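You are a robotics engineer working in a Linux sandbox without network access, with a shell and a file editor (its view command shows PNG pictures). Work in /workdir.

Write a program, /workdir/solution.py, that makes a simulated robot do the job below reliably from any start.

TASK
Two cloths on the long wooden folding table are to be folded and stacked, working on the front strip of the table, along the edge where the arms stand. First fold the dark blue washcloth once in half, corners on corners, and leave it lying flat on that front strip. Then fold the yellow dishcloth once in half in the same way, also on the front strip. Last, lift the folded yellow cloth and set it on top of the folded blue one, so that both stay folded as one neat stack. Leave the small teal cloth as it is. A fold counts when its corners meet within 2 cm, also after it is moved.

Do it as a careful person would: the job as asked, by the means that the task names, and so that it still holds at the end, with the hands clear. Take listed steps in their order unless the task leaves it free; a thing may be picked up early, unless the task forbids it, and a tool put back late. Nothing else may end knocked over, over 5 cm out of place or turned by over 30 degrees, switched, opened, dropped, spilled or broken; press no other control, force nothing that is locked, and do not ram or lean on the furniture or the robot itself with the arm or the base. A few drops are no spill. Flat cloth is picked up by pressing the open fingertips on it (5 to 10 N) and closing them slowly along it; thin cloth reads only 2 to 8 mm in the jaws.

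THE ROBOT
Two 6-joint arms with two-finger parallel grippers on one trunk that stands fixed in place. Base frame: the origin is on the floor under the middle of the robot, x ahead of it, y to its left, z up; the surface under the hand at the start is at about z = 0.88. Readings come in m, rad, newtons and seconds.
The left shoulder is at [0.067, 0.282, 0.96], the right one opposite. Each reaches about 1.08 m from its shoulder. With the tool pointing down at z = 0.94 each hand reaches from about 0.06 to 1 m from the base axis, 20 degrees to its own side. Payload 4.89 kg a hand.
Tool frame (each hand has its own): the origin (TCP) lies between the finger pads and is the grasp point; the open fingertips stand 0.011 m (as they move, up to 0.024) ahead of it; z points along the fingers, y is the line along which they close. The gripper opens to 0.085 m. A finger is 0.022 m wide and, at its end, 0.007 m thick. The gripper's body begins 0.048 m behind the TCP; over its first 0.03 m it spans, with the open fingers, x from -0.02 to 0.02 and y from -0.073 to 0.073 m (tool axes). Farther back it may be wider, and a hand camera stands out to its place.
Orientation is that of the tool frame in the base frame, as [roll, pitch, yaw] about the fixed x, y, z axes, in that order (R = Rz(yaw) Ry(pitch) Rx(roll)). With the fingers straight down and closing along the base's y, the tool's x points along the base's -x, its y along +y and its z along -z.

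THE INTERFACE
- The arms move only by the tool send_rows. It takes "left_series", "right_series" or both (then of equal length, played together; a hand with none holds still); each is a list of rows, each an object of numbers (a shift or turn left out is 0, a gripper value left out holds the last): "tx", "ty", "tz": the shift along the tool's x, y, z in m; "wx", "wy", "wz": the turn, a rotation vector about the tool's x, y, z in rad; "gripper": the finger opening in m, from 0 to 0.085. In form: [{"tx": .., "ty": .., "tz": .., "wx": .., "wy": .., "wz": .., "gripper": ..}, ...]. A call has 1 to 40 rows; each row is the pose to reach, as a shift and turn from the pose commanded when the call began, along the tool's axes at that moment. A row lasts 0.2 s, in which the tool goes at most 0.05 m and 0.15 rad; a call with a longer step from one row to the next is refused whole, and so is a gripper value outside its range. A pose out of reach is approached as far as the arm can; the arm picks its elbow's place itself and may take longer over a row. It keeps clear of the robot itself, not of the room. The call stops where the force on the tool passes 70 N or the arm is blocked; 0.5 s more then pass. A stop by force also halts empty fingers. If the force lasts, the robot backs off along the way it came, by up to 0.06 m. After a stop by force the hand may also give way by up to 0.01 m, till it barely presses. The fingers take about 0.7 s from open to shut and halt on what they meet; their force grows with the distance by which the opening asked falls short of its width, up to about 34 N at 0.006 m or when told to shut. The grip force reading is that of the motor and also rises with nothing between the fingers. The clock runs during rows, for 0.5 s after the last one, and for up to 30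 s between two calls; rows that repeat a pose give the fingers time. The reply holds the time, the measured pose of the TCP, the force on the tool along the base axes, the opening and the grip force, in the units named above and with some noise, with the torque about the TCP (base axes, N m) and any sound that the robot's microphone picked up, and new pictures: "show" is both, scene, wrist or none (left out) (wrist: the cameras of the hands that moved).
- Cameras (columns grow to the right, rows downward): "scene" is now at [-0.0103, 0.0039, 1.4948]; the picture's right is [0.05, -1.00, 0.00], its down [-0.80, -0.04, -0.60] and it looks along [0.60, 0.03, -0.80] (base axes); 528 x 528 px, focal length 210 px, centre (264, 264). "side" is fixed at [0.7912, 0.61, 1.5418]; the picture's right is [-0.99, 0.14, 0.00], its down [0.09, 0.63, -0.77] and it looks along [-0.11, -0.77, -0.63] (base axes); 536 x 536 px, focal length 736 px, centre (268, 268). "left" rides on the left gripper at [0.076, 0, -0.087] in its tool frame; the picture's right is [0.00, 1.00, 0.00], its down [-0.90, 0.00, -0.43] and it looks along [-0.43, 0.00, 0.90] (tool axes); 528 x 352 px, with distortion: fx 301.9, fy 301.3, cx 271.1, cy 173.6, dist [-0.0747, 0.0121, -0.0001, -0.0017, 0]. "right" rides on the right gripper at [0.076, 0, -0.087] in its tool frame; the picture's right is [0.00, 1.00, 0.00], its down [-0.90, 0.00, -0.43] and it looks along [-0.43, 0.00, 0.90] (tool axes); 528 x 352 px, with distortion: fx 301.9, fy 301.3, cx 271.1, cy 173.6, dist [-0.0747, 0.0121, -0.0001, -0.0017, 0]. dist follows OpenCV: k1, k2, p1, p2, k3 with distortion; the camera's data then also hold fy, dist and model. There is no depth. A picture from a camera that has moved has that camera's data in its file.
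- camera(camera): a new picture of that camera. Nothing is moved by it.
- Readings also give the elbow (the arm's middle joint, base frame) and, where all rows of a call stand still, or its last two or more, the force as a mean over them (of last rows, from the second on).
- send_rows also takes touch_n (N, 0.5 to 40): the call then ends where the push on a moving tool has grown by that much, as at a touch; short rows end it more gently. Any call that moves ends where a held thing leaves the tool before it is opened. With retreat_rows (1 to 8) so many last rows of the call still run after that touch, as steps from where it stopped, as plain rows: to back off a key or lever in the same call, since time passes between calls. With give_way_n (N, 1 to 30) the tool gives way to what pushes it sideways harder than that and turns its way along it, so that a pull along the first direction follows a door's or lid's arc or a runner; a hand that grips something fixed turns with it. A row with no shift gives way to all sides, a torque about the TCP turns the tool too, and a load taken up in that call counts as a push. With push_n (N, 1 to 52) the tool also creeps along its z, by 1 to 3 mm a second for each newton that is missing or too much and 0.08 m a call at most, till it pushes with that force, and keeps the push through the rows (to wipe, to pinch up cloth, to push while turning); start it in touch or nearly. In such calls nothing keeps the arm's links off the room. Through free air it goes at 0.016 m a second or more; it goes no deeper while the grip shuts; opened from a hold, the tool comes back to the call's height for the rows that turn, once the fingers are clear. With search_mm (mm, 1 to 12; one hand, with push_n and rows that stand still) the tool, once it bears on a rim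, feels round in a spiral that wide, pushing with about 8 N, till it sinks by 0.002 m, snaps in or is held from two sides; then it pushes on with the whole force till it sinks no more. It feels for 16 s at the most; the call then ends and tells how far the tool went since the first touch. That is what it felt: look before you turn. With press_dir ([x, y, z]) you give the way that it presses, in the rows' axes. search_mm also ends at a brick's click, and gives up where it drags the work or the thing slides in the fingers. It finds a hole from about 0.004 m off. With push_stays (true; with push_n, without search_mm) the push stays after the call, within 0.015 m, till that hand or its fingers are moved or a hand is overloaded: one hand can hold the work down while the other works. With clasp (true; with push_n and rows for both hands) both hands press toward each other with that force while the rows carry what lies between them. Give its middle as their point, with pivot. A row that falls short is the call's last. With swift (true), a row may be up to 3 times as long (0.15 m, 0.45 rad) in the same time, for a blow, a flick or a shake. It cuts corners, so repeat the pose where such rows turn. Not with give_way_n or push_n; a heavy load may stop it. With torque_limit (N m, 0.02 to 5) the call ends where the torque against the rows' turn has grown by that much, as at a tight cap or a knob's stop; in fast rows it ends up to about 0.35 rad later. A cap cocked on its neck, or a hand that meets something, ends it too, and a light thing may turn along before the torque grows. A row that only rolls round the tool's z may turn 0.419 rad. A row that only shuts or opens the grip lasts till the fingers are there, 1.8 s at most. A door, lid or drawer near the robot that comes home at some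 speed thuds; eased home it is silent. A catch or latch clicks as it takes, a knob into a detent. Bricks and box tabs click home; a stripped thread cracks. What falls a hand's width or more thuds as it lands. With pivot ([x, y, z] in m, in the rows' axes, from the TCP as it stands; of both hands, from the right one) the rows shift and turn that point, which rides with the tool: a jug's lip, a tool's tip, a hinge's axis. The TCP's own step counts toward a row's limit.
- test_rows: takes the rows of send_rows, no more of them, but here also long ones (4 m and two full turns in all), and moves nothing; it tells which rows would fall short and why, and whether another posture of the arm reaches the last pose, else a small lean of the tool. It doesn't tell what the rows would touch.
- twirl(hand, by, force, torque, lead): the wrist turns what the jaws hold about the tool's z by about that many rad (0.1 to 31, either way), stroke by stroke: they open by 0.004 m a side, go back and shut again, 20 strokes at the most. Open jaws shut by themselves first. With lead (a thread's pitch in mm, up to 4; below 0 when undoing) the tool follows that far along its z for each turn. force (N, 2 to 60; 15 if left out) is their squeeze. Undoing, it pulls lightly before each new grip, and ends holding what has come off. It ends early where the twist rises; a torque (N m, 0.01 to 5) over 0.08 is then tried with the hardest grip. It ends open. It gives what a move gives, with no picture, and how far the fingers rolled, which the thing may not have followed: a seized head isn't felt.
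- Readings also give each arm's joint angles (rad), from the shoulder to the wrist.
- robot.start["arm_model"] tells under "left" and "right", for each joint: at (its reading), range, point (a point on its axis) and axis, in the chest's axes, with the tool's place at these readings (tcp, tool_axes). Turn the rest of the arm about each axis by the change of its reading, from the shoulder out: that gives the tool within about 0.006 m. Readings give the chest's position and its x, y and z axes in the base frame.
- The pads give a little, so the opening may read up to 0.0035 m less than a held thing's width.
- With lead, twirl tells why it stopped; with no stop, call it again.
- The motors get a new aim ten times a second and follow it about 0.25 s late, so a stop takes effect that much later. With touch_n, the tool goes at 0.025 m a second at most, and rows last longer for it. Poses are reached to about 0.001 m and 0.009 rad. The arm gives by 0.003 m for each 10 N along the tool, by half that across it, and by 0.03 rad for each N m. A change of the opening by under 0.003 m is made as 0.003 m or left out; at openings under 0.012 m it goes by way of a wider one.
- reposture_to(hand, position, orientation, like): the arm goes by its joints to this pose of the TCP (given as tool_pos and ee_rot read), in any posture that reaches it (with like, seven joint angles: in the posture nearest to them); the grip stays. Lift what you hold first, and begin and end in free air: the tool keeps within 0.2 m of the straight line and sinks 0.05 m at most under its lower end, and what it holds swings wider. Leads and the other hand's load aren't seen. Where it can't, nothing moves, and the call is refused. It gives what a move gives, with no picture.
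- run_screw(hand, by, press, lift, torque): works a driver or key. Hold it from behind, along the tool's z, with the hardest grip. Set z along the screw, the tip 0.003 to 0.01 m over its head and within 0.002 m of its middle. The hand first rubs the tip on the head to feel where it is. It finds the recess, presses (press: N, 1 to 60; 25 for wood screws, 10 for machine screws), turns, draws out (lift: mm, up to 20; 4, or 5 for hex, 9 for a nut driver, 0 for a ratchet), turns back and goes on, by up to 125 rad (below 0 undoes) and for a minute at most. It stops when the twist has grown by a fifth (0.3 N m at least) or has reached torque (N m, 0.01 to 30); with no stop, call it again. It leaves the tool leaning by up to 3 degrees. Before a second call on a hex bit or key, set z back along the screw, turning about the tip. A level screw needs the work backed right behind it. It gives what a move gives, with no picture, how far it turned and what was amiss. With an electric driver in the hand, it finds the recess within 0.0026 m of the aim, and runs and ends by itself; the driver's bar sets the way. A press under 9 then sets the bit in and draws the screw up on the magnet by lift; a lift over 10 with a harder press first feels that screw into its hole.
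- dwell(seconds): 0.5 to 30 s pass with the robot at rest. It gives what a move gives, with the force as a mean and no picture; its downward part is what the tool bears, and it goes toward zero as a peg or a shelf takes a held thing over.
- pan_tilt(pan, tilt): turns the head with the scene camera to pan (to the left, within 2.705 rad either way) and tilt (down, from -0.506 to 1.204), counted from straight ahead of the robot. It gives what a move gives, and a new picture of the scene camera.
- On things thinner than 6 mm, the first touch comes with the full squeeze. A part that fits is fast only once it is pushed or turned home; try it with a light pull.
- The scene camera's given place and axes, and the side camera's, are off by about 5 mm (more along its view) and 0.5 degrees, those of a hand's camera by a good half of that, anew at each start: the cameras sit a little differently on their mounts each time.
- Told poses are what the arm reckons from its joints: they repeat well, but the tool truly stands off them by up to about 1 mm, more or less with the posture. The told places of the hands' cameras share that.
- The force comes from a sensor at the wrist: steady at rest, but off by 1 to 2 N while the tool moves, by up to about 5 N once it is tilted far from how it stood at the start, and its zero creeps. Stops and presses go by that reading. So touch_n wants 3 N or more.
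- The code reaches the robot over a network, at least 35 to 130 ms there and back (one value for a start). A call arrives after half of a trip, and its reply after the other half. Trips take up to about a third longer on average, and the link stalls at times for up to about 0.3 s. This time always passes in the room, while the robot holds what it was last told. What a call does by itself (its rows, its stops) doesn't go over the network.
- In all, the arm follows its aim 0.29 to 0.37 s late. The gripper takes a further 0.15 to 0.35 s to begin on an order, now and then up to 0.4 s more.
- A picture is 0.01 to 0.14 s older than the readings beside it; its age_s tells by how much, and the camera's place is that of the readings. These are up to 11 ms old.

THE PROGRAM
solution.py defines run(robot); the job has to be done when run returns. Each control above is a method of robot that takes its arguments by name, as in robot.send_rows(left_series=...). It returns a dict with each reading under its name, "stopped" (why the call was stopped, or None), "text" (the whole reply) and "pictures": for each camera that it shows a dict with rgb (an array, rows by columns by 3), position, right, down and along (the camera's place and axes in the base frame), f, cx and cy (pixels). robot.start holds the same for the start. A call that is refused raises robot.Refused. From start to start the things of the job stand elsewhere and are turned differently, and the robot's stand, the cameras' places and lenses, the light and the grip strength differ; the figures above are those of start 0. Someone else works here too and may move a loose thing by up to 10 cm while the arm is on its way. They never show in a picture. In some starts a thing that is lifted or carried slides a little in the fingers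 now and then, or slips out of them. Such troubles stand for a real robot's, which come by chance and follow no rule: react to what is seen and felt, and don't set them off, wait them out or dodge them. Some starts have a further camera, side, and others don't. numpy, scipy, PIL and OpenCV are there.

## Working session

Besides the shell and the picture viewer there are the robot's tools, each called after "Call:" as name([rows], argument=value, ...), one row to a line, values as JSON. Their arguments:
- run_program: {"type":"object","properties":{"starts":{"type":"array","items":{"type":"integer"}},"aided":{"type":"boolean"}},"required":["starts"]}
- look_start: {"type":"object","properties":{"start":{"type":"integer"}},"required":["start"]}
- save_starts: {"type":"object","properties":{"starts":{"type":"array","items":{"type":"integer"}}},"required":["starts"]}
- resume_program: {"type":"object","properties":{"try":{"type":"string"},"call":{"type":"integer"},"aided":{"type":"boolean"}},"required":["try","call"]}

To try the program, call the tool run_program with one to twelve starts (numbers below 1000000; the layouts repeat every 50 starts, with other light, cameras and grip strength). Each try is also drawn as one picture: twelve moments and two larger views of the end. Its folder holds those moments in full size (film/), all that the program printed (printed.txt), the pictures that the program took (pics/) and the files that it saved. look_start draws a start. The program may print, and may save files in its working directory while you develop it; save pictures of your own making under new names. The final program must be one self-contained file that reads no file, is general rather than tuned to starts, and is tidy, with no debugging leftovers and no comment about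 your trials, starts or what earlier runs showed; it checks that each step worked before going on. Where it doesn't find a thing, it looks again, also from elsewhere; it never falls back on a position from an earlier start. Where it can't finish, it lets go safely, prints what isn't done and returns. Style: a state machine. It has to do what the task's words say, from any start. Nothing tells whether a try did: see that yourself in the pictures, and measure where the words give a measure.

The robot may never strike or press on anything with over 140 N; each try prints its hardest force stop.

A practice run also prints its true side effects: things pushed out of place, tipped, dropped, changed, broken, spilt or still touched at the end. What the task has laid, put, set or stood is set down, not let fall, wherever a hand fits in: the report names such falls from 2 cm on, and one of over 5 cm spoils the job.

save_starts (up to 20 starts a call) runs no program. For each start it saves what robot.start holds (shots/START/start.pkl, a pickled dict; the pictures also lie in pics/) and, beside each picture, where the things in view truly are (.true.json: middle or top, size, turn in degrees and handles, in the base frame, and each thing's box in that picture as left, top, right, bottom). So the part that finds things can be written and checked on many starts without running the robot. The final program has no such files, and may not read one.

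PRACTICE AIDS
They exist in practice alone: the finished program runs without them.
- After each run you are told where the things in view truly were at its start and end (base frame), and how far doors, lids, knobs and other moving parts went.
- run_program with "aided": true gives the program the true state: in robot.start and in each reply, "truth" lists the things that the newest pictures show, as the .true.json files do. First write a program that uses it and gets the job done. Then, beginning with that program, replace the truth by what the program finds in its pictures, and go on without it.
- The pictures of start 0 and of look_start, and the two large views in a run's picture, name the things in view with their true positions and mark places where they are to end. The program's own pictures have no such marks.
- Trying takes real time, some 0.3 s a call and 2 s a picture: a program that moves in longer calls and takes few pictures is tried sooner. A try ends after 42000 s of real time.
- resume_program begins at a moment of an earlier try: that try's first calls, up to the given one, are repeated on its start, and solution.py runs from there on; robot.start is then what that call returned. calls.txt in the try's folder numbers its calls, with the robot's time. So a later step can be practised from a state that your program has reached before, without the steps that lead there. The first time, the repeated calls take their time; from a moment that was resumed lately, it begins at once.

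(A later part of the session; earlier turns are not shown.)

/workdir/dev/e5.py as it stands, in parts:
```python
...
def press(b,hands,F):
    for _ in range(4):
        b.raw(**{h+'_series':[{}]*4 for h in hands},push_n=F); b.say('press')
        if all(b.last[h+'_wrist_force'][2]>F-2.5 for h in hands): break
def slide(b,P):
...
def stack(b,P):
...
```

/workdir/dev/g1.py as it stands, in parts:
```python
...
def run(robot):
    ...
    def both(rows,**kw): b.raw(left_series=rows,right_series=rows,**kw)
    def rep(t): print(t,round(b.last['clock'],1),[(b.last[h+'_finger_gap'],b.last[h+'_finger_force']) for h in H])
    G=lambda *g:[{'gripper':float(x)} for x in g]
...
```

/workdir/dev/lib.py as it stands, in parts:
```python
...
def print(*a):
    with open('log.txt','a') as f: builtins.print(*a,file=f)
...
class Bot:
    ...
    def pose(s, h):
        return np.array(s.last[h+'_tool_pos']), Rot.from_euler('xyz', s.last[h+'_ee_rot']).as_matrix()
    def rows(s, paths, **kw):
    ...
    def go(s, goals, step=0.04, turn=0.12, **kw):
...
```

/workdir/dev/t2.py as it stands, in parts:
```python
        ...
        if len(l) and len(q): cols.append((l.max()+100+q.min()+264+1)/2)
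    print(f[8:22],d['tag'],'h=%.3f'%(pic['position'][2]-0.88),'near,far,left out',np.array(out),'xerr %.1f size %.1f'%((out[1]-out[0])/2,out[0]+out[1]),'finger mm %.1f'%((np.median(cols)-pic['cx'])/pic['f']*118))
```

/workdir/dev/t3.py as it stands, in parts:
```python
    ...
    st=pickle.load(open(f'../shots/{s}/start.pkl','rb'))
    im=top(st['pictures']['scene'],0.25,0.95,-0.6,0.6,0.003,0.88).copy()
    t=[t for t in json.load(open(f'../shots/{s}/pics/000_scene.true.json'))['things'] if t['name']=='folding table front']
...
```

View /tmp/m.png

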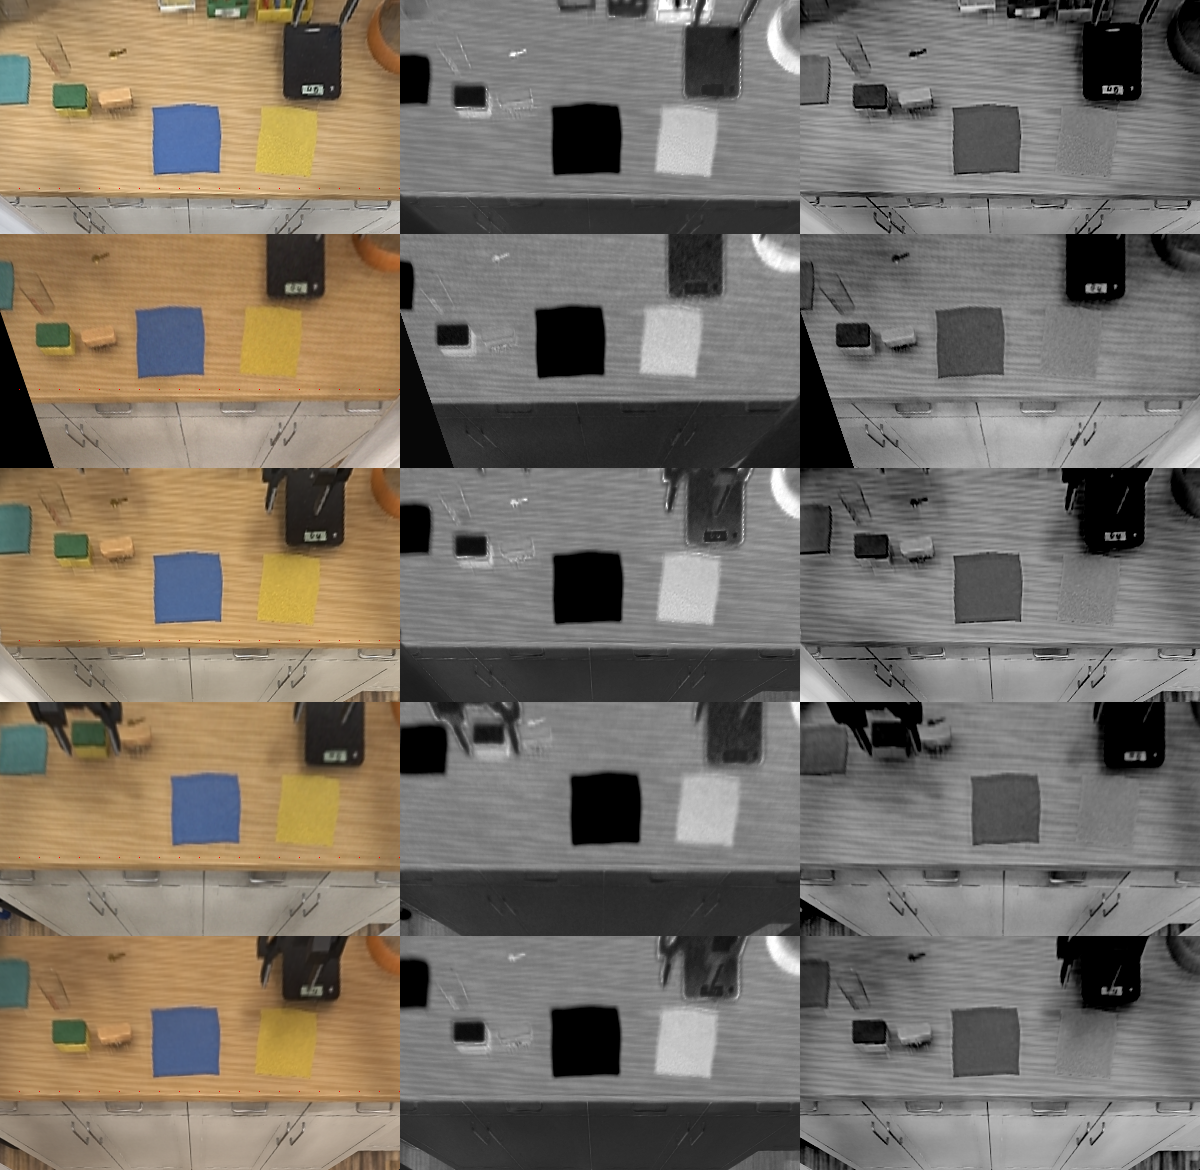

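```bash
cd /workdir/runs; for s in 5 6 8 11 13 14; do echo == $s; grep -E "\] (shut|up|over|arc|open)" 007_start$s/log.txt | sed -E 's/p=\[[^]]* ([0-9.]+) *\]/z=\1/g; s/F=\[[^]]*\]//g' | awk '{printf "%s %s %s %s|%s %s %s ;; ", $2,$4,$5,$6,$9,$10,$11} END{print ""}'; grep -E "stdone yell|yelldone yell" 007_start$s/log.txt | sed 's/.*top/top/'; done
```

```text
== 5
shut z=0.907 g=0.0053 gf=5.6|z=0.9067 g=0.0048 gf=4.8 ;; arc z=0.9579 g=0.0024 gf=37.4|z=0.9576 g=0.0048 gf=4.5 ;; arc z=0.9196 g=0.0024 gf=38.1|z=0.9195 g=0.0048 gf=4.5 ;; open z=0.9195 g=0.0204 gf=0.0|z=0.9193 g=0.0197 gf=0.0 ;; shut z=0.9052 g=0.0019 gf=37.9|z=0.9054 g=0.0019 gf=37.8 ;; arc z=0.9569 g=0.0019 gf=37.6|z=0.9565 g=0.0019 gf=37.9 ;; arc z=0.9199 g=0.0019 gf=37.9|z=0.9191 g=0.0019 gf=37.7 ;; open z=0.9197 g=0.0199 gf=0.0|z=0.919 g=0.0199 gf=0.0 ;; shut z=0.9062 g=0.0041 gf=6.0|z=0.9069 g=0.0036 gf=5.3 ;; up z=1.0328 g=0.0041 gf=5.3|z=1.0334 g=0.0031 gf=4.3 ;; over z=1.0364 g=0.0041 gf=5.3|z=1.0359 g=0.0031 gf=4.3 ;; open z=0.9248 g=0.0197 gf=0.1|z=0.9253 g=0.0204 gf=0.1 ;; 
top 0.892 c [0.503, -0.187, 0.883] gap [[2, 0, 9], [-2, 2, 8]]
top 0.909 c [0.518, 0.034, 0.895] gap [[0, 0, 9], [-5, 4, 10]]
== 6
shut z=0.9067 g=0.0052 gf=3.5|z=0.9071 g=0.0052 gf=4.4 ;; arc z=0.9574 g=0.0052 gf=3.7|z=0.9571 g=0.0049 gf=3.9 ;; arc z=0.9189 g=0.0052 gf=3.6|z=0.92 g=0.0049 gf=4.3 ;; open z=0.9188 g=0.0203 gf=0.0|z=0.9192 g=0.0200 gf=0.0 ;; shut z=0.9055 g=0.0020 gf=24.6|z=0.9056 g=0.0040 gf=3.7 ;; arc z=0.9568 g=0.0020 gf=24.9|z=0.958 g=0.0020 gf=24.3 ;; arc z=0.9198 g=0.0020 gf=24.8|z=0.9191 g=0.0020 gf=24.7 ;; open z=0.9198 g=0.0200 gf=0.0|z=0.919 g=0.0200 gf=0.2 ;; shut z=0.9061 g=0.0072 gf=9.8|z=0.9063 g=0.0056 gf=4.5 ;; up z=1.0328 g=0.0072 gf=10.5|z=1.0331 g=0.0049 gf=3.0 ;; over z=1.0349 g=0.0072 gf=10.8|z=1.0356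 g=0.0049 gf=2.5 ;; open z=0.9252 g=0.0200 gf=0.0|z=0.926 g=0.0200 gf=0.1 ;; 
top 0.892 c [0.501, -0.188, 0.883] gap [[6, -1, 11], [3, 2, 10]]
top 0.905 c [0.528, 0.036, 0.894] gap [[0, -2, -10], [2, -2, -7]]
== 8
shut z=0.9082 g=0.0032 gf=20.0|z=0.9075 g=0.0056 gf=2.6 ;; arc z=0.9572 g=0.0024 gf=21.0|z=0.9578 g=0.0052 gf=2.7 ;; arc z=0.9192 g=0.0024 gf=20.8|z=0.92 g=0.0052 gf=2.1 ;; open z=0.9188 g=0.0196 gf=0.0|z=0.9199 g=0.0200 gf=0.1 ;; shut z=0.9059 g=0.0020 gf=20.7|z=0.9052 g=0.0020 gf=20.1 ;; arc z=0.9566 g=0.0020 gf=20.9|z=0.9569 g=0.0020 gf=21.3 ;; arc z=0.9193 g=0.0020 gf=20.5|z=0.9187 g=0.0020 gf=21.1 ;; open z=0.9193 g=0.0200 gf=0.0|z=0.9188 g=0.0200 gf=0.1 ;; shut z=0.9067 g=0.0068 gf=14.9|z=0.906 g=0.0068 gf=1.9 ;; up z=1.0341 g=0.0068 gf=15.4|z=1.0334 g=0.0024 gf=18.5 ;; over z=1.0354 g=0.0068 gf=15.2|z=1.0352 g=0.0024 gf=18.2 ;; open z=0.9265 g=0.0196 gf=0.1|z=0.926 g=0.0204 gf=0.0 ;; 
top 0.892 c [0.502, -0.139, 0.883] gap [[5, -3, 11], [4, 1, 10]]
top 0.908 c [0.521, 0.086, 0.894] gap [[2, -9, 9], [17, -6, 12]]
== 11
shut z=0.9069 g=0.0036 gf=6.2|z=0.9071 g=0.0048 gf=11.2 ;; arc z=0.9566 g=0.0036 gf=5.8|z=0.9575 g=0.0044 gf=9.4 ;; arc z=0.9192 g=0.0036 gf=5.2|z=0.9191 g=0.0044 gf=9.3 ;; open z=0.9193 g=0.0204 gf=0.0|z=0.919 g=0.0204 gf=0.0 ;; shut z=0.9056 g=0.0021 gf=39.5|z=0.9055 g=0.0061 gf=10.8 ;; arc z=0.9567 g=0.0021 gf=40.0|z=0.9569 g=0.0021 gf=39.9 ;; arc z=0.9189 g=0.0021 gf=40.1|z=0.9186 g=0.0021 gf=40.2 ;; open z=0.9189 g=0.0199 gf=0.0|z=0.9188 g=0.0199 gf=0.0 ;; shut z=0.9064 g=0.0027 gf=40.0|z=0.9059 g=0.0071 gf=9.7 ;; up z=1.0328 g=0.0027 gf=39.6|z=1.0335 g=0.0067 gf=6.6 ;; over z=1.0361 g=0.0023 gf=39.4|z=1.0363 g=0.0067 gf=6.2 ;; open z=0.9224 g=0.0204 gf=0.0|z=0.9227 g=0.0199 gf=0.0 ;; 
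top 0.898 c [0.451, -0.137, 0.883] gap [[3, -2, 8], [-1, 3, 7]]
top 0.903 c [0.484, 0.087, 0.894] gap [[4, -8, -12], [-4, -5, -11]]
== 13
shut z=0.9069 g=0.0045 gf=7.7|z=0.907 g=0.0045 gf=8.9 ;; arc z=0.9574 g=0.0035 gf=4.5|z=0.957 g=0.0045 gf=8.1 ;; arc z=0.9195 g=0.0032 gf=4.7|z=0.9189 g=0.0045 gf=8.5 ;; open z=0.9193 g=0.0205 gf=0.0|z=0.9189 g=0.0205 gf=0.1 ;; shut z=0.905 g=0.0029 gf=6.1|z=0.9055 g=0.0035 gf=6.9 ;; arc z=0.9575 g=0.0026 gf=5.4|z=0.9574 g=0.0026 gf=4.2 ;; arc z=0.9192 g=0.0026 gf=5.4|z=0.9189 g=0.0026 gf=4.0 ;; open z=0.9193 g=0.0195 gf=0.1|z=0.9188 g=0.0195 gf=0.1 ;; shut z=0.9061 g=0.0032 gf=27.9|z=0.9059 g=0.0038 gf=5.4 ;; up z=1.0322 g=0.0032 gf=27.9|z=1.033 g=0.0032 gf=3.7 ;; over z=1.0371 g=0.0032 gf=27.6|z=1.0371 g=0.0032 gf=3.3 ;; open z=0.9221 g=0.0198 gf=0.1|z=0.9216 g=0.0198 gf=0.2 ;; 
top 0.892 c [0.451, -0.189, 0.883] gap [[6, -2, 11], [4, 1, 10]]
top 0.907 c [0.467, 0.036, 0.895] gap [[6, -4, 12], [10, 0, 9]]
== 14
shut z=0.9066 g=0.0040 gf=19.7|z=0.9062 g=0.0055 gf=1.8 ;; arc z=0.9572 g=0.0040 gf=19.9|z=0.9568 g=0.0055 gf=2.3 ;; arc z=0.9197 g=0.0040 gf=19.9|z=0.9198 g=0.0035 gf=19.8 ;; open z=0.9197 g=0.0200 gf=0.0|z=0.9192 g=0.0196 gf=0.1 ;; shut z=0.9055 g=0.0024 gf=19.5|z=0.9047 g=0.0024 gf=19.6 ;; arc z=0.9568 g=0.0024 gf=19.9|z=0.958 g=0.0024 gf=20.0 ;; arc z=0.9192 g=0.0024 gf=19.6|z=0.919 g=0.0024 gf=19.9 ;; open z=0.9192 g=0.0205 gf=0.0|z=0.919 g=0.0205 gf=0.0 ;; shut z=0.906 g=0.0033 gf=7.2|z=0.9056 g=0.0068 gf=9.1 ;; up z=1.0323 g=0.0033 gf=7.2|z=1.0331 g=0.0020 gf=20.2 ;; over z=1.0365 g=0.0033 gf=7.1|z=1.0356 g=0.0020 gf=20.3 ;; open z=0.9257 g=0.0200 gf=0.0|z=0.9251 g=0.0200 gf=0.0 ;; 
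top 0.891 c [0.503, -0.192, 0.883] gap [[-1, -4, 9], [4, 0, 9]]
top 0.907 c [0.53, 0.039, 0.894] gap [[5, -9, -9], [-9, -9, -7]]
```

```bash
cd /workdir/dev; cat > sol.py <<'E'
"""Fold the blue cloth, fold the yellow cloth, and stack the yellow one on the blue one.

Both hands work side by side. They pinch a cloth at its two far corners and lay these on the
near ones; the folded yellow cloth is carried by its crease. The head camera finds the cloths
and the free table, the hand cameras measure the corners. Pairs of points are arrays with the
left hand's row first; points on the table have z = 0, and heights are added where needed.
"""
import cv2
import numpy as np
from scipy.spatial.transform import Rotation

HANDS = ("left", "right")
SIDES = np.array([[1.0], [-1.0]])
AHEAD = np.array([1.0, 0.0, 0.0])
UP = np.array([0.0, 0.0, 1.0])

ARM_BASES = np.array([[0.06, 0.42, 0.0], [0.06, -0.42, 0.0]])
REACH = 0.88            # level distance from an arm's base, tool down, just over the table
TABLE_HEIGHT = 0.88     # until the fingertips have felt it
STRIP_DEPTH = 0.22
TABLE_FACE = 0.028      # how far the slab's front face seems to stand out from its top edge

WIDE_OPEN = 0.085
PINCH_OPENING = 0.034
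PINCH_FORCE = 7.0
SLIDE_FORCE = 5.0
EMPTY_GAP = 0.0012      # jaws that read less hold nothing
HEM = 0.022             # cloth between the inner finger and the edge that it pinches
HEM_INSET = 0.016       # from the cloth's side to the middle of the finger
HEM_REACH = {"blue": 0.030, "yellow": 0.020}    # how far a released hem lies beyond the fingertips
CREASE = 0.026
CREASE_INSET = 0.02
CREASE_OPENING = 0.036
CREASE_LEAN = 0.0
CREASE_FORCE = 7.0
CREASE_STAY = 1.0
LAY_WAY = 1
LAY_LEAN = 0.3
LAY_DRAG = 0.012
TRIES = 4


class GiveUp(Exception):
    """The job cannot be finished."""


# ---------------------------------------------------------------- geometry

def unit(vector):
    return vector / np.linalg.norm(vector)


def spin(vector):
    return Rotation.from_rotvec(vector).as_matrix()


def heading(direction):
    return np.arctan2(direction[1], direction[0])


def fingertip(gap):
    """How far the fingertips stand ahead of the TCP at this opening."""
    return np.sqrt(0.0575 ** 2 - (gap / 2 - 0.0055) ** 2) - 0.033


def hand_axes(ahead, lean=0.0):
    """Both tools' axes: fingers down, closing along `ahead`, cameras on the outer sides.

    A positive lean tips the hands' bodies toward `ahead`.
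    """
    down = np.diag([-1.0, 1.0, -1.0])
    tip = spin(np.cross(UP, ahead) * lean)
    return np.array([tip @ spin(UP * (heading(ahead) - side * np.pi / 2)) @ down for side in (1, -1)])


class Outline:
    """A cloth's near and far pairs of corners on the table."""

    def __init__(self, near, far):
        self.near, self.far = near, far
        self.centre = (near + far).mean(axis=0) / 2
        self.across = unit(near[0] + far[0] - near[1] - far[1])
        self.ahead = np.cross(self.across, UP)
        self.depths = (far - near) @ self.ahead
        self.widths = np.array([near[0] - near[1], far[0] - far[1]]) @ self.across

    def moved(self, shift, turn):
        return Outline(*((np.array([self.near, self.far]) - self.centre) @ spin(UP * turn).T + self.centre + shift))

    def inside(self, corners, inset, back=0.0):
        """The pair of corners, drawn in from the sides and back toward the robot."""
        return corners - SIDES * self.across * inset - self.ahead * back

    def rim(self):
        ring = np.array([self.near[0], self.near[1], self.far[1], self.far[0]])
        return np.linspace(ring, np.roll(ring, -1, axis=0), 8, endpoint=False).reshape(-1, 3)


# ---------------------------------------------------------------- pictures

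def project(picture, points):
    """Pixel columns and rows of base-frame points; far off the picture for those out of view."""
    rays = points - picture["position"]
    depth = rays @ picture["along"]
    x, y = (rays @ picture[axis] / np.maximum(depth, 1e-3) for axis in ("right", "down"))
    r2 = np.minimum(x * x + y * y, 4.0)
    k1, k2, p1, p2, k3 = picture.get("dist", np.zeros(5))
    radial = 1 + r2 * (k1 + r2 * (k2 + r2 * k3))
    x, y = (x * radial + 2 * p1 * x * y + p2 * (r2 + 2 * x * x),
            y * radial + p1 * (r2 + 2 * y * y) + 2 * p2 * x * y)
    pixels = np.stack([picture["cx"] + picture["f"] * x, picture["cy"] + picture.get("fy", picture["f"]) * y], -1)
    return np.where(depth[..., None] > 0.02, pixels - 0.5, -1e4).astype(np.float32)


def table_grid(centre, ahead, half_depth, half_width, cell):
    """Points on the table, with rows along `ahead` and columns from right to left."""
    rows = np.arange(-half_depth, half_depth, cell)[:, None, None]
    columns = np.arange(-half_width, half_width, cell)[None, :, None]
    return centre + rows * ahead + columns * np.cross(UP, ahead)


def colour_masks(picture, grid, height, bare):
    """Where the grid is seen, and where it shows wood, blue or yellow.

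    Colours are taken relative to the grid's part `bare`, which is mostly wood, so that the
    light's colour and the shadows drop out.
    """
    pixels = project(picture, grid + UP * height)
    seen = ((pixels >= 1) & (pixels <= np.array(picture["rgb"].shape[1::-1]) - 2)).all(axis=-1)
    light = np.log(cv2.remap(picture["rgb"], pixels, None, cv2.INTER_LINEAR) + 8.0)
    tints = np.dstack([light[..., 0] - light[..., 1], light[..., 1] - light[..., 2], light.mean(axis=-1)])
    tints = cv2.GaussianBlur(tints, (3, 3), 0)
    if (seen & bare).any():
        tints -= np.median(tints[seen & bare], axis=0)
    red, yellow, bright = np.moveaxis(tints, -1, 0)
    hue = yellow - 1.8 * red
    return {"seen": seen,
            "wood": seen & (abs(red + yellow) < 0.3) & (abs(hue) < 0.28) & (bright > -0.8),
            "blue": seen & (yellow < -0.5) & (red < -0.45),
            "yellow": seen & (yellow > 0.1) & (hue > 0.28)}


def largest_blob(mask):
    """The filled largest blob of a mask, and its boundary as (rows, columns); None if there is none."""
    mask = cv2.morphologyEx(mask.astype(np.uint8), cv2.MORPH_OPEN, np.ones((3, 3), np.uint8))
    contours = cv2.findContours(mask, cv2.RETR_EXTERNAL, cv2.CHAIN_APPROX_NONE)[0]
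    if not contours:
        return None
    contour = max(contours, key=cv2.contourArea)
    blob = cv2.drawContours(np.zeros_like(mask), [contour], 0, 1, cv2.FILLED)
    return blob > 0, (contour[:, 0, 1], contour[:, 0, 0])


def find_corner(boundary, first, second):
    """The boundary's corner that points along two square directions, from the edges next to it."""
    along = np.stack([boundary @ first, boundary @ second], axis=-1)
    tip = along[along.sum(axis=1).argmax()]
    corner = tip.copy()
    for axis in (0, 1):
        back = tip - along
        edge = (back[:, 1 - axis] > 0.004) & (back[:, 1 - axis] < 0.028) & (back[:, axis] < back[:, 1 - axis])
        if edge.any():
            corner[axis] = np.median(along[edge, axis])
    return corner[0] * first + corner[1] * second


def find_outline(masks, colour, grid, ahead):
    """The outline of the cloth of this colour, its axis the one nearest to `ahead`; None if unseen."""
    found = largest_blob(masks[colour])
    if found is None:
        return None
    blob, edge = found
    area = blob.sum() * np.linalg.norm(grid[1, 0] - grid[0, 0]) ** 2
    if area < 0.006:
        return None
    boundary = grid[edge]
    _, size, angle = cv2.minAreaRect(boundary[:, :2].astype(np.float32))
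    turn = (np.radians(angle) - heading(ahead) + np.pi / 4) % (np.pi / 2) - np.pi / 4
    ahead = spin(UP * turn) @ ahead
    outline = Outline(*(np.array([find_corner(boundary, end * ahead, side * np.cross(UP, ahead))
                                  for side in (1, -1)]) for end in (-1, 1)))
    outline.area, outline.fill = area, area / np.prod(size)
    outline.whole = cv2.erode(masks["seen"].astype(np.uint8), np.ones((5, 5), np.uint8), borderValue=0)[edge].all()
    return outline


def finger_offset(picture, colour):
    """How far the camera truly sits beside its told place, from its view of the shut fingers."""
    light = np.log(cv2.GaussianBlur(picture["rgb"], (3, 3), 0) + 8.0)
    row, column, distance = int(picture["cy"] + 0.15 * picture["f"]), int(picture["cx"]), 0.12
    band = light[row - 10:row + 10, column - 60:column + 60]
    tint = band[..., 0] - band[..., 2]
    behind = np.median(np.hstack([tint[:, :12], tint[:, -12:]]))
    finger = abs(tint - behind) > 0.5 * abs(np.median(tint[:, 45:75]) - behind)
    columns = np.nonzero(finger.mean(axis=0) > 0.5)[0]
    if not len(columns):
        return 0.0
    middle = column - 60 + (columns[0] + columns[-1] + 1) / 2
    offset = (picture["cx"] - middle) / picture["f"] * distance
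    return offset if abs(offset) < 0.007 else 0.0


class TableMap:
    """The head camera's view of the table: the cloths, the front edge and the free wood."""

    CELL = 0.004

    def __init__(self, picture, height):
        self.grid = table_grid(AHEAD * 0.6, AHEAD, 0.36, 0.8, self.CELL)
        before_robot = (abs(self.grid[..., 0] - 0.65) < 0.17) & (abs(self.grid[..., 1]) < 0.6)
        self.masks = colour_masks(picture, self.grid, height, before_robot)
        cloths = (self.masks["blue"] | self.masks["yellow"]).astype(np.uint8)
        top = self.masks["wood"] | (cv2.dilate(cloths, np.ones((5, 5), np.uint8)) > 0)
        top = cv2.morphologyEx(top.astype(np.uint8), cv2.MORPH_OPEN, np.ones((21, 9), np.uint8))
        columns = np.nonzero(top.any(axis=0))[0]
        if len(columns) < 50:
            raise GiveUp("the table is not in view")
        front = self.grid[top.argmax(axis=0)[columns], columns, :2].astype(np.float32)
        dx, dy, x, y = cv2.fitLine(front, cv2.DIST_L1, 0, 0.001, 0.001).ravel()
        self.ahead = np.array([dy, -dx, 0.0]) * np.sign(dy)
        self.front = np.array([x, y, 0.0]) @ self.ahead + TABLE_FACE

    def cloth(self, colour, ahead):
        return find_outline(self.masks, colour, self.grid, ahead)

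    def plan_slide(self, colour, cloth, folded, opening):
        """The smallest shift and turn after which both hands can work on the cloth; None if it lies well."""
        own = cv2.dilate(largest_blob(self.masks[colour])[0].astype(np.uint8), np.ones((5, 5), np.uint8))
        free = cv2.morphologyEx(own | self.masks["wood"], cv2.MORPH_CLOSE, np.ones((3, 3), np.uint8))
        clearance = cv2.distanceTransform(free, cv2.DIST_L2, 5) * self.CELL

        def room(points):
            cells = np.rint((points - self.grid[0, 0])[..., :2] / self.CELL).astype(int)
            rows, columns = np.moveaxis(np.clip(cells, 0, np.array(clearance.shape) - 1), -1, 0)
            return clearance[rows, columns].min(axis=-1)

        def slack(turned, shifts):
            """The least margin of all that the cloth's place has to meet, for each shift."""
            shifts = shifts[:, None]
            pinch = turned.inside(turned.far, HEM_INSET) + shifts
            crease = (turned.far if folded else (turned.near + turned.far) / 2) + shifts
            return np.min([REACH - np.linalg.norm(pinch - ARM_BASES, axis=-1).max(axis=-1),
                           room(pinch + turned.ahead * 0.02) - 0.018,
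                           ((turned.near + shifts) @ self.ahead).min(axis=-1) - self.front - 0.01,
                           self.front + STRIP_DEPTH - 0.03 - (crease @ self.ahead).max(axis=-1),
                           np.full(len(shifts), 0.1 * (0.45 - abs(heading(turned.ahead))))], axis=0)

        if slack(cloth, np.zeros((1, 3)))[0] >= 0:
            return None
        shifts = table_grid(np.zeros(3), AHEAD, 0.25, 0.25, 0.005).reshape(-1, 3)
        plans = []
        for turn in np.arange(-0.6, 0.61, 0.05):
            turned = cloth.moved(0, turn)
            margin = np.minimum(slack(turned, shifts), room(turned.rim() + shifts[:, None]) - 0.008)
            for share in (0.25, 0.5, 0.75):
                margin[room(cloth.moved(0, turn * share).rim() + share * shifts[:, None]) <= 0] = -1
            cost = np.linalg.norm(shifts, axis=1) + 0.1 * abs(turn) - 8 * np.minimum(margin, 0.014)
            plans.append((cost.min(), turn, shifts[cost.argmin()], margin[cost.argmin()]))
        _, turn, shift, margin = min(plans, key=lambda plan: plan[0])
        return (shift, turn) if margin > 0 else None


# ---------------------------------------------------------------- arms

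class Arms:
    """Moves both hands by poses in the base frame and keeps the last readings."""

    def __init__(self, robot):
        self.robot, self.reply = robot, robot.start

    def read(self, name):
        return np.array([self.reply[f"{hand}_{name}"] for hand in HANDS])

    @property
    def axes(self):
        return Rotation.from_euler("xyz", self.read("ee_rot")).as_matrix()

    @property
    def tips(self):
        return self.read("tool_pos") + self.axes[:, :, 2] * fingertip(self.read("finger_gap"))[:, None]

    def send(self, rows, **options):
        """Play rows, given by the hand's index; True if they ran to their end."""
        self.reply = self.robot.send_rows(**{f"{HANDS[i]}_series": series for i, series in rows.items()}, **options)
        return not self.reply["stopped"]

    def follow(self, poses, gap=None, hands=(0, 1), **options):
        """Go through (TCP pair, axes pair) poses, one to a row."""
        places, axes = self.read("tool_pos"), self.axes
        rows = {i: [] for i in hands}
        for goal, goal_axes in poses:
            for i in hands:
                step = [*(axes[i].T @ (goal[i] - places[i])), *Rotation.from_matrix(axes[i].T @ goal_axes[i]).as_rotvec()]
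                row = dict(zip(("tx", "ty", "tz", "wx", "wy", "wz"), map(float, step)))
                rows[i].append(row if gap is None else {**row, "gripper": gap})
        return self.send(rows, **options)

    def move(self, goal, goal_axes, gap=None, step=0.04, **options):
        """Go straight to a pose of both TCPs."""
        places, axes = self.read("tool_pos"), self.axes
        turns = Rotation.from_matrix(goal_axes @ axes.transpose(0, 2, 1)).as_rotvec()
        count = int(max(np.linalg.norm(goal - places, axis=1).max() / step, np.linalg.norm(turns, axis=1).max() / 0.12)) + 1
        shares = np.linspace(0, 1, min(count, 40) + 1)[1:]
        return self.follow([(places + (goal - places) * s, spin(turns * s) @ axes) for s in shares], gap, **options)

    def carry(self, tips, ahead, leans):
        """Lead the shut fingertips along a path while the hands lean."""
        axes = [hand_axes(ahead, lean) for lean in leans]
        return self.follow([(pair - both[:, :, 2] * fingertip(0.004), both) for pair, both in zip(tips, axes)])

    def press(self, force, hands=(0, 1)):
        """Creep down until the fingertips bear on something."""
        for _ in range(6):
            self.send({i: [{}] * 5 for i in hands}, push_n=force)
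            if (self.read("wrist_force")[list(hands), 2] > force - 2.5).all():
                return True
        return False

    def shut_on_cloth(self, toward, opening, force, stay=1.0):
        """Shut the pressed jaws slowly, so that the finger on the side `toward` stays where it is."""
        signs = np.sign(self.axes[:, :, 1] @ toward) * stay
        gaps = np.linspace(opening, 0.015, 5)[1:]
        self.send({i: [{"gripper": gap, "ty": signs[i] * (opening - gap) / 2} for gap in gaps] for i in (0, 1)}, push_n=force)
        self.send({i: [{"gripper": 0.0, "ty": signs[i] * shift} for shift in (0.002, 0.004, 0.005, 0.005, 0.005)]
                   for i in (0, 1)}, push_n=force)

    def holding(self, least=EMPTY_GAP):
        return self.read("finger_gap") > least

    def let_go(self):
        """Open a little and draw the fingers out along themselves."""
        self.send({i: [{"gripper": 0.02}] * 2 for i in (0, 1)})
        self.move(self.read("tool_pos") - self.axes[:, :, 2] * 0.04, self.axes, step=0.01)

    def picture(self, camera):
        return self.robot.camera(camera=camera)["pictures"][camera]


# ---------------------------------------------------------------- the job

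class Job:
    """The state machine: each state is a method that returns the next one."""

    def __init__(self, robot):
        self.robot, self.arms = robot, Arms(robot)
        self.steps = ["fold blue", "fold yellow", "stack"]
        self.table = TABLE_HEIGHT
        self.camera_offsets = None
        self.cloths = {}
        self.flat = {}
        self.slide_plan = None

    @property
    def colour(self):
        return "blue" if self.steps[0] == "fold blue" else "yellow"

    def run(self):
        visits = {}
        state = self.survey
        while state:
            key = (state.__name__, *self.steps)
            visits[key] = visits.get(key, 0) + 1
            if visits[key] > (2 * TRIES if state == self.survey else TRIES):
                raise GiveUp(f"{state.__name__.replace('_', ' ')} did not work in {TRIES} tries")
            state = state()

    # -- looking

    def park(self):
        """Lift both hands, then take them aside, clear of the head camera's view."""
        places = self.arms.read("tool_pos")
        if places[:, 2].min() < self.table + 0.1:
            places[:, 2] = np.maximum(places[:, 2], self.table + 0.11)
            self.arms.move(places, self.arms.axes)
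        self.arms.move(np.array([0.55, 0.0, self.table + 0.26]) + SIDES * [0, 0.22, 0], hand_axes(AHEAD), 0.0)

    def hand_masks(self, grid, bare):
        """The grid's masks from both hand cameras, each for the half on its own side."""
        halves = []
        for i, hand in enumerate(HANDS):
            picture = self.arms.picture(hand)
            if len(self.camera_offsets) < 2:
                self.camera_offsets.append(finger_offset(picture, self.colour))
            picture["position"] = picture["position"] + self.camera_offsets[i] * np.array(picture["right"])
            halves.append(colour_masks(picture, grid, self.table + 0.004, bare))
        left = np.arange(grid.shape[1]) >= grid.shape[1] // 2
        return {name: np.where(left, halves[0][name], halves[1][name]) for name in halves[0]}

    def masks_around(self, cloth):
        grid = table_grid(cloth.centre, cloth.ahead, 0.18, 0.18, 0.001)
        offsets = grid - cloth.centre
        bare = ((abs(offsets @ cloth.ahead) > cloth.depths.max() / 2 + 0.01)
                | (abs(offsets @ cloth.across) > cloth.widths.max() / 2 + 0.01))
        return self.hand_masks(grid, bare), grid

    def look_at(self, colour, cloth):
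        """Measure a cloth from above with the hand cameras; None if it is not wholly in view there."""
        spread = max(0.07, cloth.widths.max() / 2 - 0.02)
        self.arms.move(cloth.centre + SIDES * cloth.across * spread + UP * (self.table + 0.17), hand_axes(cloth.ahead), 0.0)
        self.masks, self.grid = self.masks_around(cloth)
        seen = find_outline(self.masks, colour, self.grid, cloth.ahead)
        if seen is None or not seen.whole:
            return None
        self.cloths[colour] = seen
        return seen

    def approach(self, colour, cloth, bite, inset, opening):
        """Hover over the far corners and look once more; None if the cloth is no longer there."""
        above = cloth.inside(cloth.far, inset, bite - opening / 2) + UP * (self.table + 0.085)
        self.arms.move(above, hand_axes(cloth.ahead), opening)
        masks, grid = self.masks_around(cloth)
        corners = []
        for corner, side in zip(cloth.far, SIDES):
            found = largest_blob(masks[colour] & (np.linalg.norm(grid - corner, axis=-1) < 0.05))
            if found is None:
                return None
            corners.append(find_corner(grid[found[1]], cloth.ahead, side * cloth.across))
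        if np.linalg.norm(corners - cloth.far, axis=1).max() > 0.008:
            return None
        return Outline(cloth.near, np.array(corners))

    # -- handling

    def pinch(self, cloth, bite, inset, opening, force=PINCH_FORCE, lean=0.0, stay=1.0):
        """Pinch up the cloth's far edge next to both corners; True if both hands have it."""
        axes = hand_axes(cloth.ahead, lean)
        tips = cloth.inside(cloth.far, inset, bite - opening / 2) + UP * (self.table + 0.012)
        self.arms.move(tips - axes[:, :, 2] * fingertip(opening), axes, opening, step=0.02)
        if not self.arms.press(force):
            return False
        heights = self.arms.tips[:, 2]
        if np.ptp(heights) > 0.006:
            return False
        self.arms.shut_on_cloth(-cloth.ahead, opening, force, stay)
        return self.arms.holding().all()

    # -- states

    def survey(self):
        """Find the cloths with the head camera, turning the head if need be."""
        self.park()
        self.camera_offsets = self.camera_offsets or []
        colours = ("blue", "yellow") if self.steps[0] == "stack" else (self.colour,)
        for pan in (None, 0.0, 0.5, -0.5):
            picture = self.arms.picture("scene") if pan is None else self.robot.pan_tilt(pan=pan, tilt=0.85)["pictures"]["scene"]
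            table = TableMap(picture, self.table + 0.002)
            found = {c: table.cloth(c, self.cloths[c].ahead if c in self.cloths else AHEAD) for c in colours}
            if all(cloth is not None and cloth.whole for cloth in found.values()):
                break
        else:
            raise GiveUp(f"the {' and '.join(colours)} cloth is not in view")
        self.cloths.update(found)
        for colour in colours:
            plan = table.plan_slide(colour, found[colour], self.steps[0] == "stack", PINCH_OPENING)
            if plan:
                self.slide_plan = (found[colour], *plan)
                return self.slide
        return self.grasp_crease if self.steps[0] == "stack" else self.grasp_corners

    def slide(self):
        """Press on the cloth's middle with one open hand and draw it to a better place."""
        cloth, shift, turn = self.slide_plan
        hand = int(cloth.centre[1] < 0)
        goal, axes = self.arms.read("tool_pos"), self.arms.axes
        axes[hand] = hand_axes(cloth.ahead)[hand]
        opening = min(WIDE_OPEN, cloth.depths.min() - 0.05)
        for height, step in ((0.08, 0.04), (0.014, 0.02)):
            goal[hand] = cloth.centre + UP * (self.table + fingertip(opening) + height)
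            self.arms.move(goal, axes, opening, step, hands=(hand,))
        if self.arms.press(SLIDE_FORCE, hands=(hand,)):
            axes[hand] = spin(UP * turn) @ axes[hand]
            self.arms.move(self.arms.read("tool_pos") + shift, axes, step=0.01, hands=(hand,), push_n=SLIDE_FORCE)
        return self.survey

    def grasp_corners(self):
        """Measure the flat cloth and pinch its two far corners."""
        cloth = self.look_at(self.colour, self.cloths[self.colour])
        cloth = cloth and self.approach(self.colour, cloth, HEM, HEM_INSET, PINCH_OPENING)
        if cloth is None:
            return self.survey
        self.flat[self.colour] = cloth
        if self.pinch(cloth, HEM, HEM_INSET, PINCH_OPENING):
            return self.fold
        self.arms.let_go()
        return self.survey

    def fold(self):
        """Swing the far corners over onto the near ones and let go."""
        cloth, start = self.flat[self.colour], self.arms.tips
        end = cloth.inside(cloth.near, HEM_INSET, -HEM_REACH[self.colour]) + UP * (self.table + 0.018)
        shares = np.linspace(0, 1, 21)[1:]
        tips = [start + (end - start) * (1 - np.cos(np.pi * s)) / 2 + UP * 0.07 * np.sin(np.pi * s) for s in shares]
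        self.arms.carry(tips, cloth.ahead, -0.5 * shares)
        self.arms.let_go()
        return self.check_fold

    def check_fold(self):
        flat = self.flat[self.colour]
        cloth = self.look_at(self.colour, Outline(flat.near, (flat.near + flat.far) / 2))
        self.steps.pop(0)
        return self.survey

    def grasp_crease(self):
        """Measure both folded cloths and pinch the yellow one at both ends of its crease."""
        cloth = self.look_at("blue", self.cloths["blue"]) and self.look_at("yellow", self.cloths["yellow"])
        cloth = cloth and self.approach("yellow", cloth, CREASE, CREASE_INSET, CREASE_OPENING)
        if cloth is None:
            return self.survey
        self.cloths["yellow"] = cloth
        if self.pinch(cloth, CREASE, CREASE_INSET, CREASE_OPENING, CREASE_FORCE, CREASE_LEAN, CREASE_STAY):
            return self.lift
        self.arms.let_go()
        return self.survey

    def lift(self):
        """Raise the crease until the cloth hangs."""
        cloth, start = self.cloths["yellow"], self.arms.tips
        hang = cloth.depths.mean() - CREASE
        angles = np.linspace(0, np.pi / 2, 11)[1:]
        self.arms.carry([start - cloth.ahead * 0.7 * hang * (1 - np.cos(a)) + UP * 0.13 * np.sin(a) for a in angles],
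                        cloth.ahead, np.zeros(10))
        return self.lay

    def lay(self):
        """Let the hanging edge touch down on the blue cloth, and lay the rest after it."""
        cloth, base = self.cloths["yellow"], self.cloths["blue"]
        depth, way = cloth.depths.mean(), base.ahead * LAY_WAY
        hang = depth - CREASE + 0.005
        half = np.linalg.norm(np.diff(self.arms.tips, axis=0)) / 2
        end = base.centre + SIDES * base.across * half + way * (depth / 2 - CREASE + 0.004) + UP * (self.table + 0.022)
        run, top = hang + 0.013 + LAY_DRAG, hang - 0.003
        self.arms.move(end - way * run + UP * 0.134, hand_axes(base.ahead), step=0.02)
        shares = np.linspace(0, 1, 17)
        tips = [end - way * run + UP * height for height in (0.1, 0.09)]
        tips += [end - way * run * (1 - s) + UP * top * np.interp(s, [0, 0.3, 0.92], [1, 0.8, 0]) for s in shares]
        self.arms.carry(tips, base.ahead, [0, 0, *(np.minimum(1, 1.3 * shares) * LAY_LEAN * LAY_WAY)])
        self.arms.let_go()
        return self.check_stack

    def check_stack(self):
        self.look_at("yellow", self.cloths["blue"])
        self.steps.pop(0)
        self.park()
        return None


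def run(robot):
    job = Job(robot)
    try:
        job.run()
    except (GiveUp, robot.Refused) as reason:
        print(f"Not done: {', '.join(job.steps)} ({reason}).")
E
cat > t4.py <<'E'
import pickle,glob,json,time
from sol import *
np.set_printoptions(precision=3,suppress=True,linewidth=200)
for s in range(20):
    st=pickle.load(open(f'../shots/{s}/start.pkl','rb'))
    th={}
    for f in glob.glob(f'../shots/{s}/pics/*.true.json'):
        for t in json.load(open(f))['things']: th.setdefault(t['name'],t)
    T=TableMap(st['pictures']['scene'],0.882)
    o=f"{s:2d} front {1000*(T.front-(th['folding table front']['top'][0]-0.11)):+.0f} yaw {np.degrees(heading(T.ahead)):+.1f}"
    for c,n in(('blue','blue washcloth'),('yellow','yellow dishcloth')):
        C=np.array(th[n]['own_corners']); k=T.cloth(c,AHEAD)
        t0=time.time(); p=T.plan_slide(c,k,False,0.034)
        o+=f" | {c} err {(1000*(k.centre-C.mean(0))[:2]).round()} {k.depths.mean():.3f}x{k.widths.mean():.3f} fill {k.fill:.2f} {k.whole} plan {p and (p[0][:2],round(p[1],2))} {time.time()-t0:.1f}"
    print(o)
E
python3 t4.py
```

```text
 0 front -3 yaw -0.6 | blue err [-42.  -1.] 0.066x0.174 fill 0.75 True plan None 1.4 | yellow err [-2. -0.] 0.190x0.161 fill 0.95 True plan None 0.0
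 1 front -20 yaw +0.7 | blue err [-70.   5.] 0.036x0.175 fill 0.70 True plan (array([ 0.   , -0.055]), np.float64(0.0)) 1.3 | yellow err [-16.  10.] 0.185x0.157 fill 0.96 True plan None 0.0Traceback (most recent call last):
  File "/workdir/dev/t4.py", line 13, in <module>
    t0=time.time(); p=T.plan_slide(c,k,False,0.034)
                      ~~~~~~~~~~~~^^^^^^^^^^^^^^^^^
  File "/workdir/dev/sol.py", line 248, in plan_slide
    if slack(cloth, np.zeros((1, 3)))[0] >= 0:
       ~~~~~^^^^^^^^^^^^^^^^^^^^^^^^^
  File "/workdir/dev/sol.py", line 240, in slack
    pinch = turned.inside(turned.far, HEM_INSET) + shifts
            ^^^^^^^^^^^^^
AttributeError: 'NoneType' object has no attribute 'inside'
```

```bash
cd /workdir/dev; cat > t5.py <<'E'
import pickle,glob,json,time
from sol import *
import matplotlib; matplotlib.use('Agg')
E
python3 t5.py; cat > t5.py <<'E'
import pickle,glob,json,time
from sol import *
from PIL import Image
np.set_printoptions(precision=2,suppress=True,linewidth=200)
def tints(pic,grid,bare):
    px=project(pic,grid+UP*0.884); seen=((px>=1)&(px<=np.array(pic['rgb'].shape[1::-1])-2)).all(-1)
    L=np.log(cv2.remap(pic['rgb'],px,None,1)+8.0)
    t=cv2.GaussianBlur(np.dstack([L[...,0]-L[...,1],L[...,1]-L[...,2],L.mean(-1)]),(3,3),0)
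    return t-np.median(t[seen&bare],0),seen
def inside(grid,C,m):
    ok=np.ones(grid.shape[:2],bool)
    for a,b in zip(C,np.roll(C,-1,0)):
        t=unit((b-a)*[1,1,0]); n=np.cross(UP,t); n*=np.sign(n@(C.mean(0)-a)); ok&=(grid-a)@n>m
    return ok
S={}
def add(k,v):
    if len(v)>50: S.setdefault(k,[]).append(np.percentile(np.c_[v,v[:,1]-1.8*v[:,0]],[1,50,99],axis=0))
for s in range(20):
    st=pickle.load(open(f'../shots/{s}/start.pkl','rb')); th={}
    for f in glob.glob(f'../shots/{s}/pics/*.true.json'):
        for t in json.load(open(f))['things']: th.setdefault(t['name'],t)
    g=table_grid(AHEAD*0.6,AHEAD,0.36,0.8,0.004); t,seen=tints(st['pictures']['scene'],g,(abs(g[...,0]-0.65)<0.17)&(abs(g[...,1])<0.6))
    for n in('blue washcloth','yellow dishcloth','teal baby washcloth'):
        if n in th: add('scene '+n[:4],t[inside(g,np.array(th[n]['own_corners']),0.03)&seen])
    C=np.array(th['blue washcloth']['own_corners']); add('scene wood',t[(abs(g[...,1]-C[1,1]+0.055)<0.025)&(abs(g[...,0]-C[:,0].mean())<0.1)])
for f in glob.glob('../runs/00[457]*/*done.pkl')+glob.glob('../runs/00[457]*/*slid.pkl'):
    d=pickle.load(open(f,'rb'))
    if d['cam']=='scene' or 'st' in d['tag'][:2]: continue
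    k='blue' if 'blue' in d['tag'] else 'yell'
    if k not in d['truth']: continue
    C=np.array(d['truth'][k]['own_corners'])
    if 'done' in d['tag']: C[2:]=C[[1,0]]+[0.09,0,0]
    g=table_grid(C.mean(0)*[1,1,0],AHEAD,0.18,0.18,0.001); t,seen=tints(d['pic'],g,~inside(g,C,-0.01))
    add('wrist '+k,t[inside(g,C,0.02)&seen&(abs(g[...,1]-C[:,1].mean())<0.03)]); add('wrist wood',t[~inside(g,C,-0.015)&inside(g,C,-0.03)&seen&(g[...,0]>C[:,0].mean())&(abs(g[...,1]-C[:,1].mean())<0.05)])
for k,v in S.items():
    v=np.array(v); print(k,len(v),'min p1',v[:,0].min(0),'medians',v[:,1].min(0),v[:,1].max(0),'max p99',v[:,2].max(0))
E
python3 t5.py
```

```text
scene blue 20 min p1 [-0.49 -0.73 -0.28  0.03] medians [-0.46 -0.71 -0.24  0.07] [-0.42 -0.66 -0.16  0.15] max p99 [-0.39 -0.64 -0.14  0.21]
scene yell 20 min p1 [-0.05  0.31 -0.16  0.39] medians [-0.05  0.35 -0.01  0.43] [-0.04  0.42  0.06  0.5 ] max p99 [-0.02  0.47  0.1   0.54]
scene teal 8 min p1 [-0.62 -0.34 -0.46  0.61] medians [-0.58 -0.34 -0.39  0.68] [-0.56 -0.31 -0.11  0.71] max p99 [-0.52 -0.29 -0.09  0.8 ]
scene wood 20 min p1 [-0.02 -0.04 -0.06 -0.04] medians [-0.   -0.    0.07 -0.01] [0.01 0.01 0.16 0.01] max p99 [0.02 0.04 0.22 0.04]
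wrist yell 30 min p1 [-0.14  0.19 -0.38  0.3 ] medians [-0.05  0.55 -0.11  0.58] [0.   0.64 0.06 0.65] max p99 [0.03 0.69 0.21 0.72]
wrist wood 49 min p1 [-0.13 -0.35 -0.74 -0.13] medians [-0.    0.03 -0.22 -0.01] [0.06 0.57 0.14 0.58] max p99 [0.08 0.64 0.21 0.64]
wrist blue 19 min p1 [-0.51 -0.69 -0.38  0.11] medians [-0.48 -0.67 -0.33  0.17] [-0.46 -0.61 -0.25  0.23] max p99 [-0.39 -0.57 -0.11  0.28]Traceback (most recent call last):
  File "/workdir/dev/t5.py", line 3, in <module>
    import matplotlib; matplotlib.use('Agg')
    ^^^^^^^^^^^^^^^^^
ModuleNotFoundError: No module named 'matplotlib'
```

```bash
cd /workdir/dev; python3 - <<'E'
s=open('sol.py').read()
s=s.replace('''"blue": seen & (yellow < -0.5) & (red < -0.45),''','''"blue": seen & (red + yellow < -0.78) & (hue < 0.42),''').replace("(hue > 0.28)}","(hue > 0.25)}").replace("(abs(hue) < 0.28)","(abs(hue) < 0.25)")
open('sol.py','w').write(s)
E
python3 t4.py | sed 's/array//; s/np.float64//'
```

```text
 0 front -4 yaw -0.6 | blue err [4. 0.] 0.189x0.188 fill 0.97 True plan None 0.0 | yellow err [-2.  0.] 0.191x0.162 fill 0.95 True plan None 0.0
 1 front -21 yaw +0.6 | blue err [-16.   7.] 0.188x0.186 fill 0.97 True plan None 0.0 | yellow err [-16.  11.] 0.186x0.160 fill 0.96 True plan None 0.0
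 2 front -13 yaw +0.5 | blue err [  65. -832.] 0.307x0.116 fill 0.74 False plan None 1.3 | yellow err [-2. -4.] 0.193x0.165 fill 0.96 True plan (([-0.015,  0.005]), (0.0)) 1.3
 3 front +1 yaw +0.0 | blue err [13.  0.] 0.190x0.188 fill 0.97 True plan None 0.0 | yellow err [10. -3.] 0.192x0.163 fill 0.95 True plan (([-0.015,  0.015]), (0.0)) 1.3
 4 front -5 yaw -0.0 | blue err [ 9. -7.] 0.186x0.187 fill 0.99 True plan None 0.0 | yellow err [  3. -10.] 0.191x0.161 fill 0.94 True plan (([-0.02 ,  0.015]), (0.0)) 1.3
 5 front -0 yaw -0.2 | blue err [ 57. 714.] 0.448x0.086 fill 0.72 False plan None 1.3 | yellow err [ 9. -6.] 0.194x0.165 fill 0.95 True plan (([-0.02 ,  0.015]), (0.0)) 1.4
 6 front +3 yaw -0.2 | blue err [ 19. -12.] 0.194x0.189 fill 0.97 True plan None 0.0 | yellow err [ 14. -18.] 0.197x0.165 fill 0.95 True plan (([-0.025,  0.025]), (0.0)) 1.4
 7 front -15 yaw -0.3 | blue err [ 2. -7.] 0.190x0.187 fill 0.97 True plan None 0.0 | yellow err [ -3. -13.] 0.195x0.164 fill 0.95 True plan (([-0.02,  0.07]), (0.25)) 1.4
 8 front -15 yaw +0.0 | blue err [ -4. -12.] 0.188x0.187 fill 0.98 True plan None 0.0 | yellow err [ -5. -13.] 0.190x0.163 fill 0.95 True plan None 0.0
 9 front -2 yaw -0.6 | blue err [6. 0.] 0.188x0.188 fill 0.97 True plan None 0.0 | yellow err [0. 1.] 0.193x0.163 fill 0.95 True plan (([-0.005, -0.005]), (-0.05)) 1.4
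10 front -5 yaw +0.4 | blue err [3. 0.] 0.190x0.188 fill 0.97 True plan None 0.0 | yellow err [ 4. -2.] 0.197x0.164 fill 0.95 True plan (([-0.01,  0.  ]), (-0.05)) 1.4
11 front -5 yaw -0.0 | blue err [ 3. 12.] 0.190x0.192 fill 0.98 True plan None 0.0 | yellow err [-3. 14.] 0.192x0.161 fill 0.96 True plan None 0.0
12 front -1 yaw -0.7 | blue err [8. 0.] 0.188x0.188 fill 0.98 True plan None 0.0 | yellow err [1. 0.] 0.193x0.161 fill 0.95 True plan None 0.0
13 front -13 yaw -0.4 | blue err [-2. -6.] 0.188x0.188 fill 0.98 True plan None 0.0 | yellow err [-7. -7.] 0.191x0.163 fill 0.95 True plan None 0.0
14 front +1 yaw +0.0 | blue err [15. -4.] 0.194x0.188 fill 0.97 True plan None 0.0 | yellow err [11. -8.] 0.194x0.165 fill 0.95 True plan (([-0.015,  0.015]), (0.05)) 1.3
15 front -13 yaw +0.0 | blue err [ 3. -3.] 0.190x0.187 fill 0.98 True plan None 0.0 | yellow err [ 0. -5.] 0.190x0.163 fill 0.95 True plan (([-0.03 ,  0.025]), (0.1)) 1.4
16 front -5 yaw -0.0 | blue err [5. 2.] 0.186x0.184 fill 0.98 True plan None 0.0 | yellow err [-0.  1.] 0.189x0.163 fill 0.94 True plan (([-0.025,  0.035]), (0.05)) 1.4
17 front -2 yaw -0.3 | blue err [ 4. -6.] 0.187x0.183 fill 0.97 True plan None 0.0 | yellow err [-1. -2.] 0.191x0.161 fill 0.95 True plan (([-0.005,  0.   ]), (-0.1)) 1.4
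18 front -7 yaw -0.0 | blue err [2. 0.] 0.188x0.184 fill 0.98 True plan None 0.0 | yellow err [-2.  2.] 0.189x0.161 fill 0.95 True plan (([-0.025,  0.03 ]), (0.05)) 1.4
19 front -3 yaw -0.3 | blue err [ 8. -4.] 0.189x0.188 fill 0.97 True plan None 0.0 | yellow err [ 5. -4.] 0.192x0.161 fill 0.95 True plan (([-0.015,  0.01 ]), (0.0)) 1.4
```

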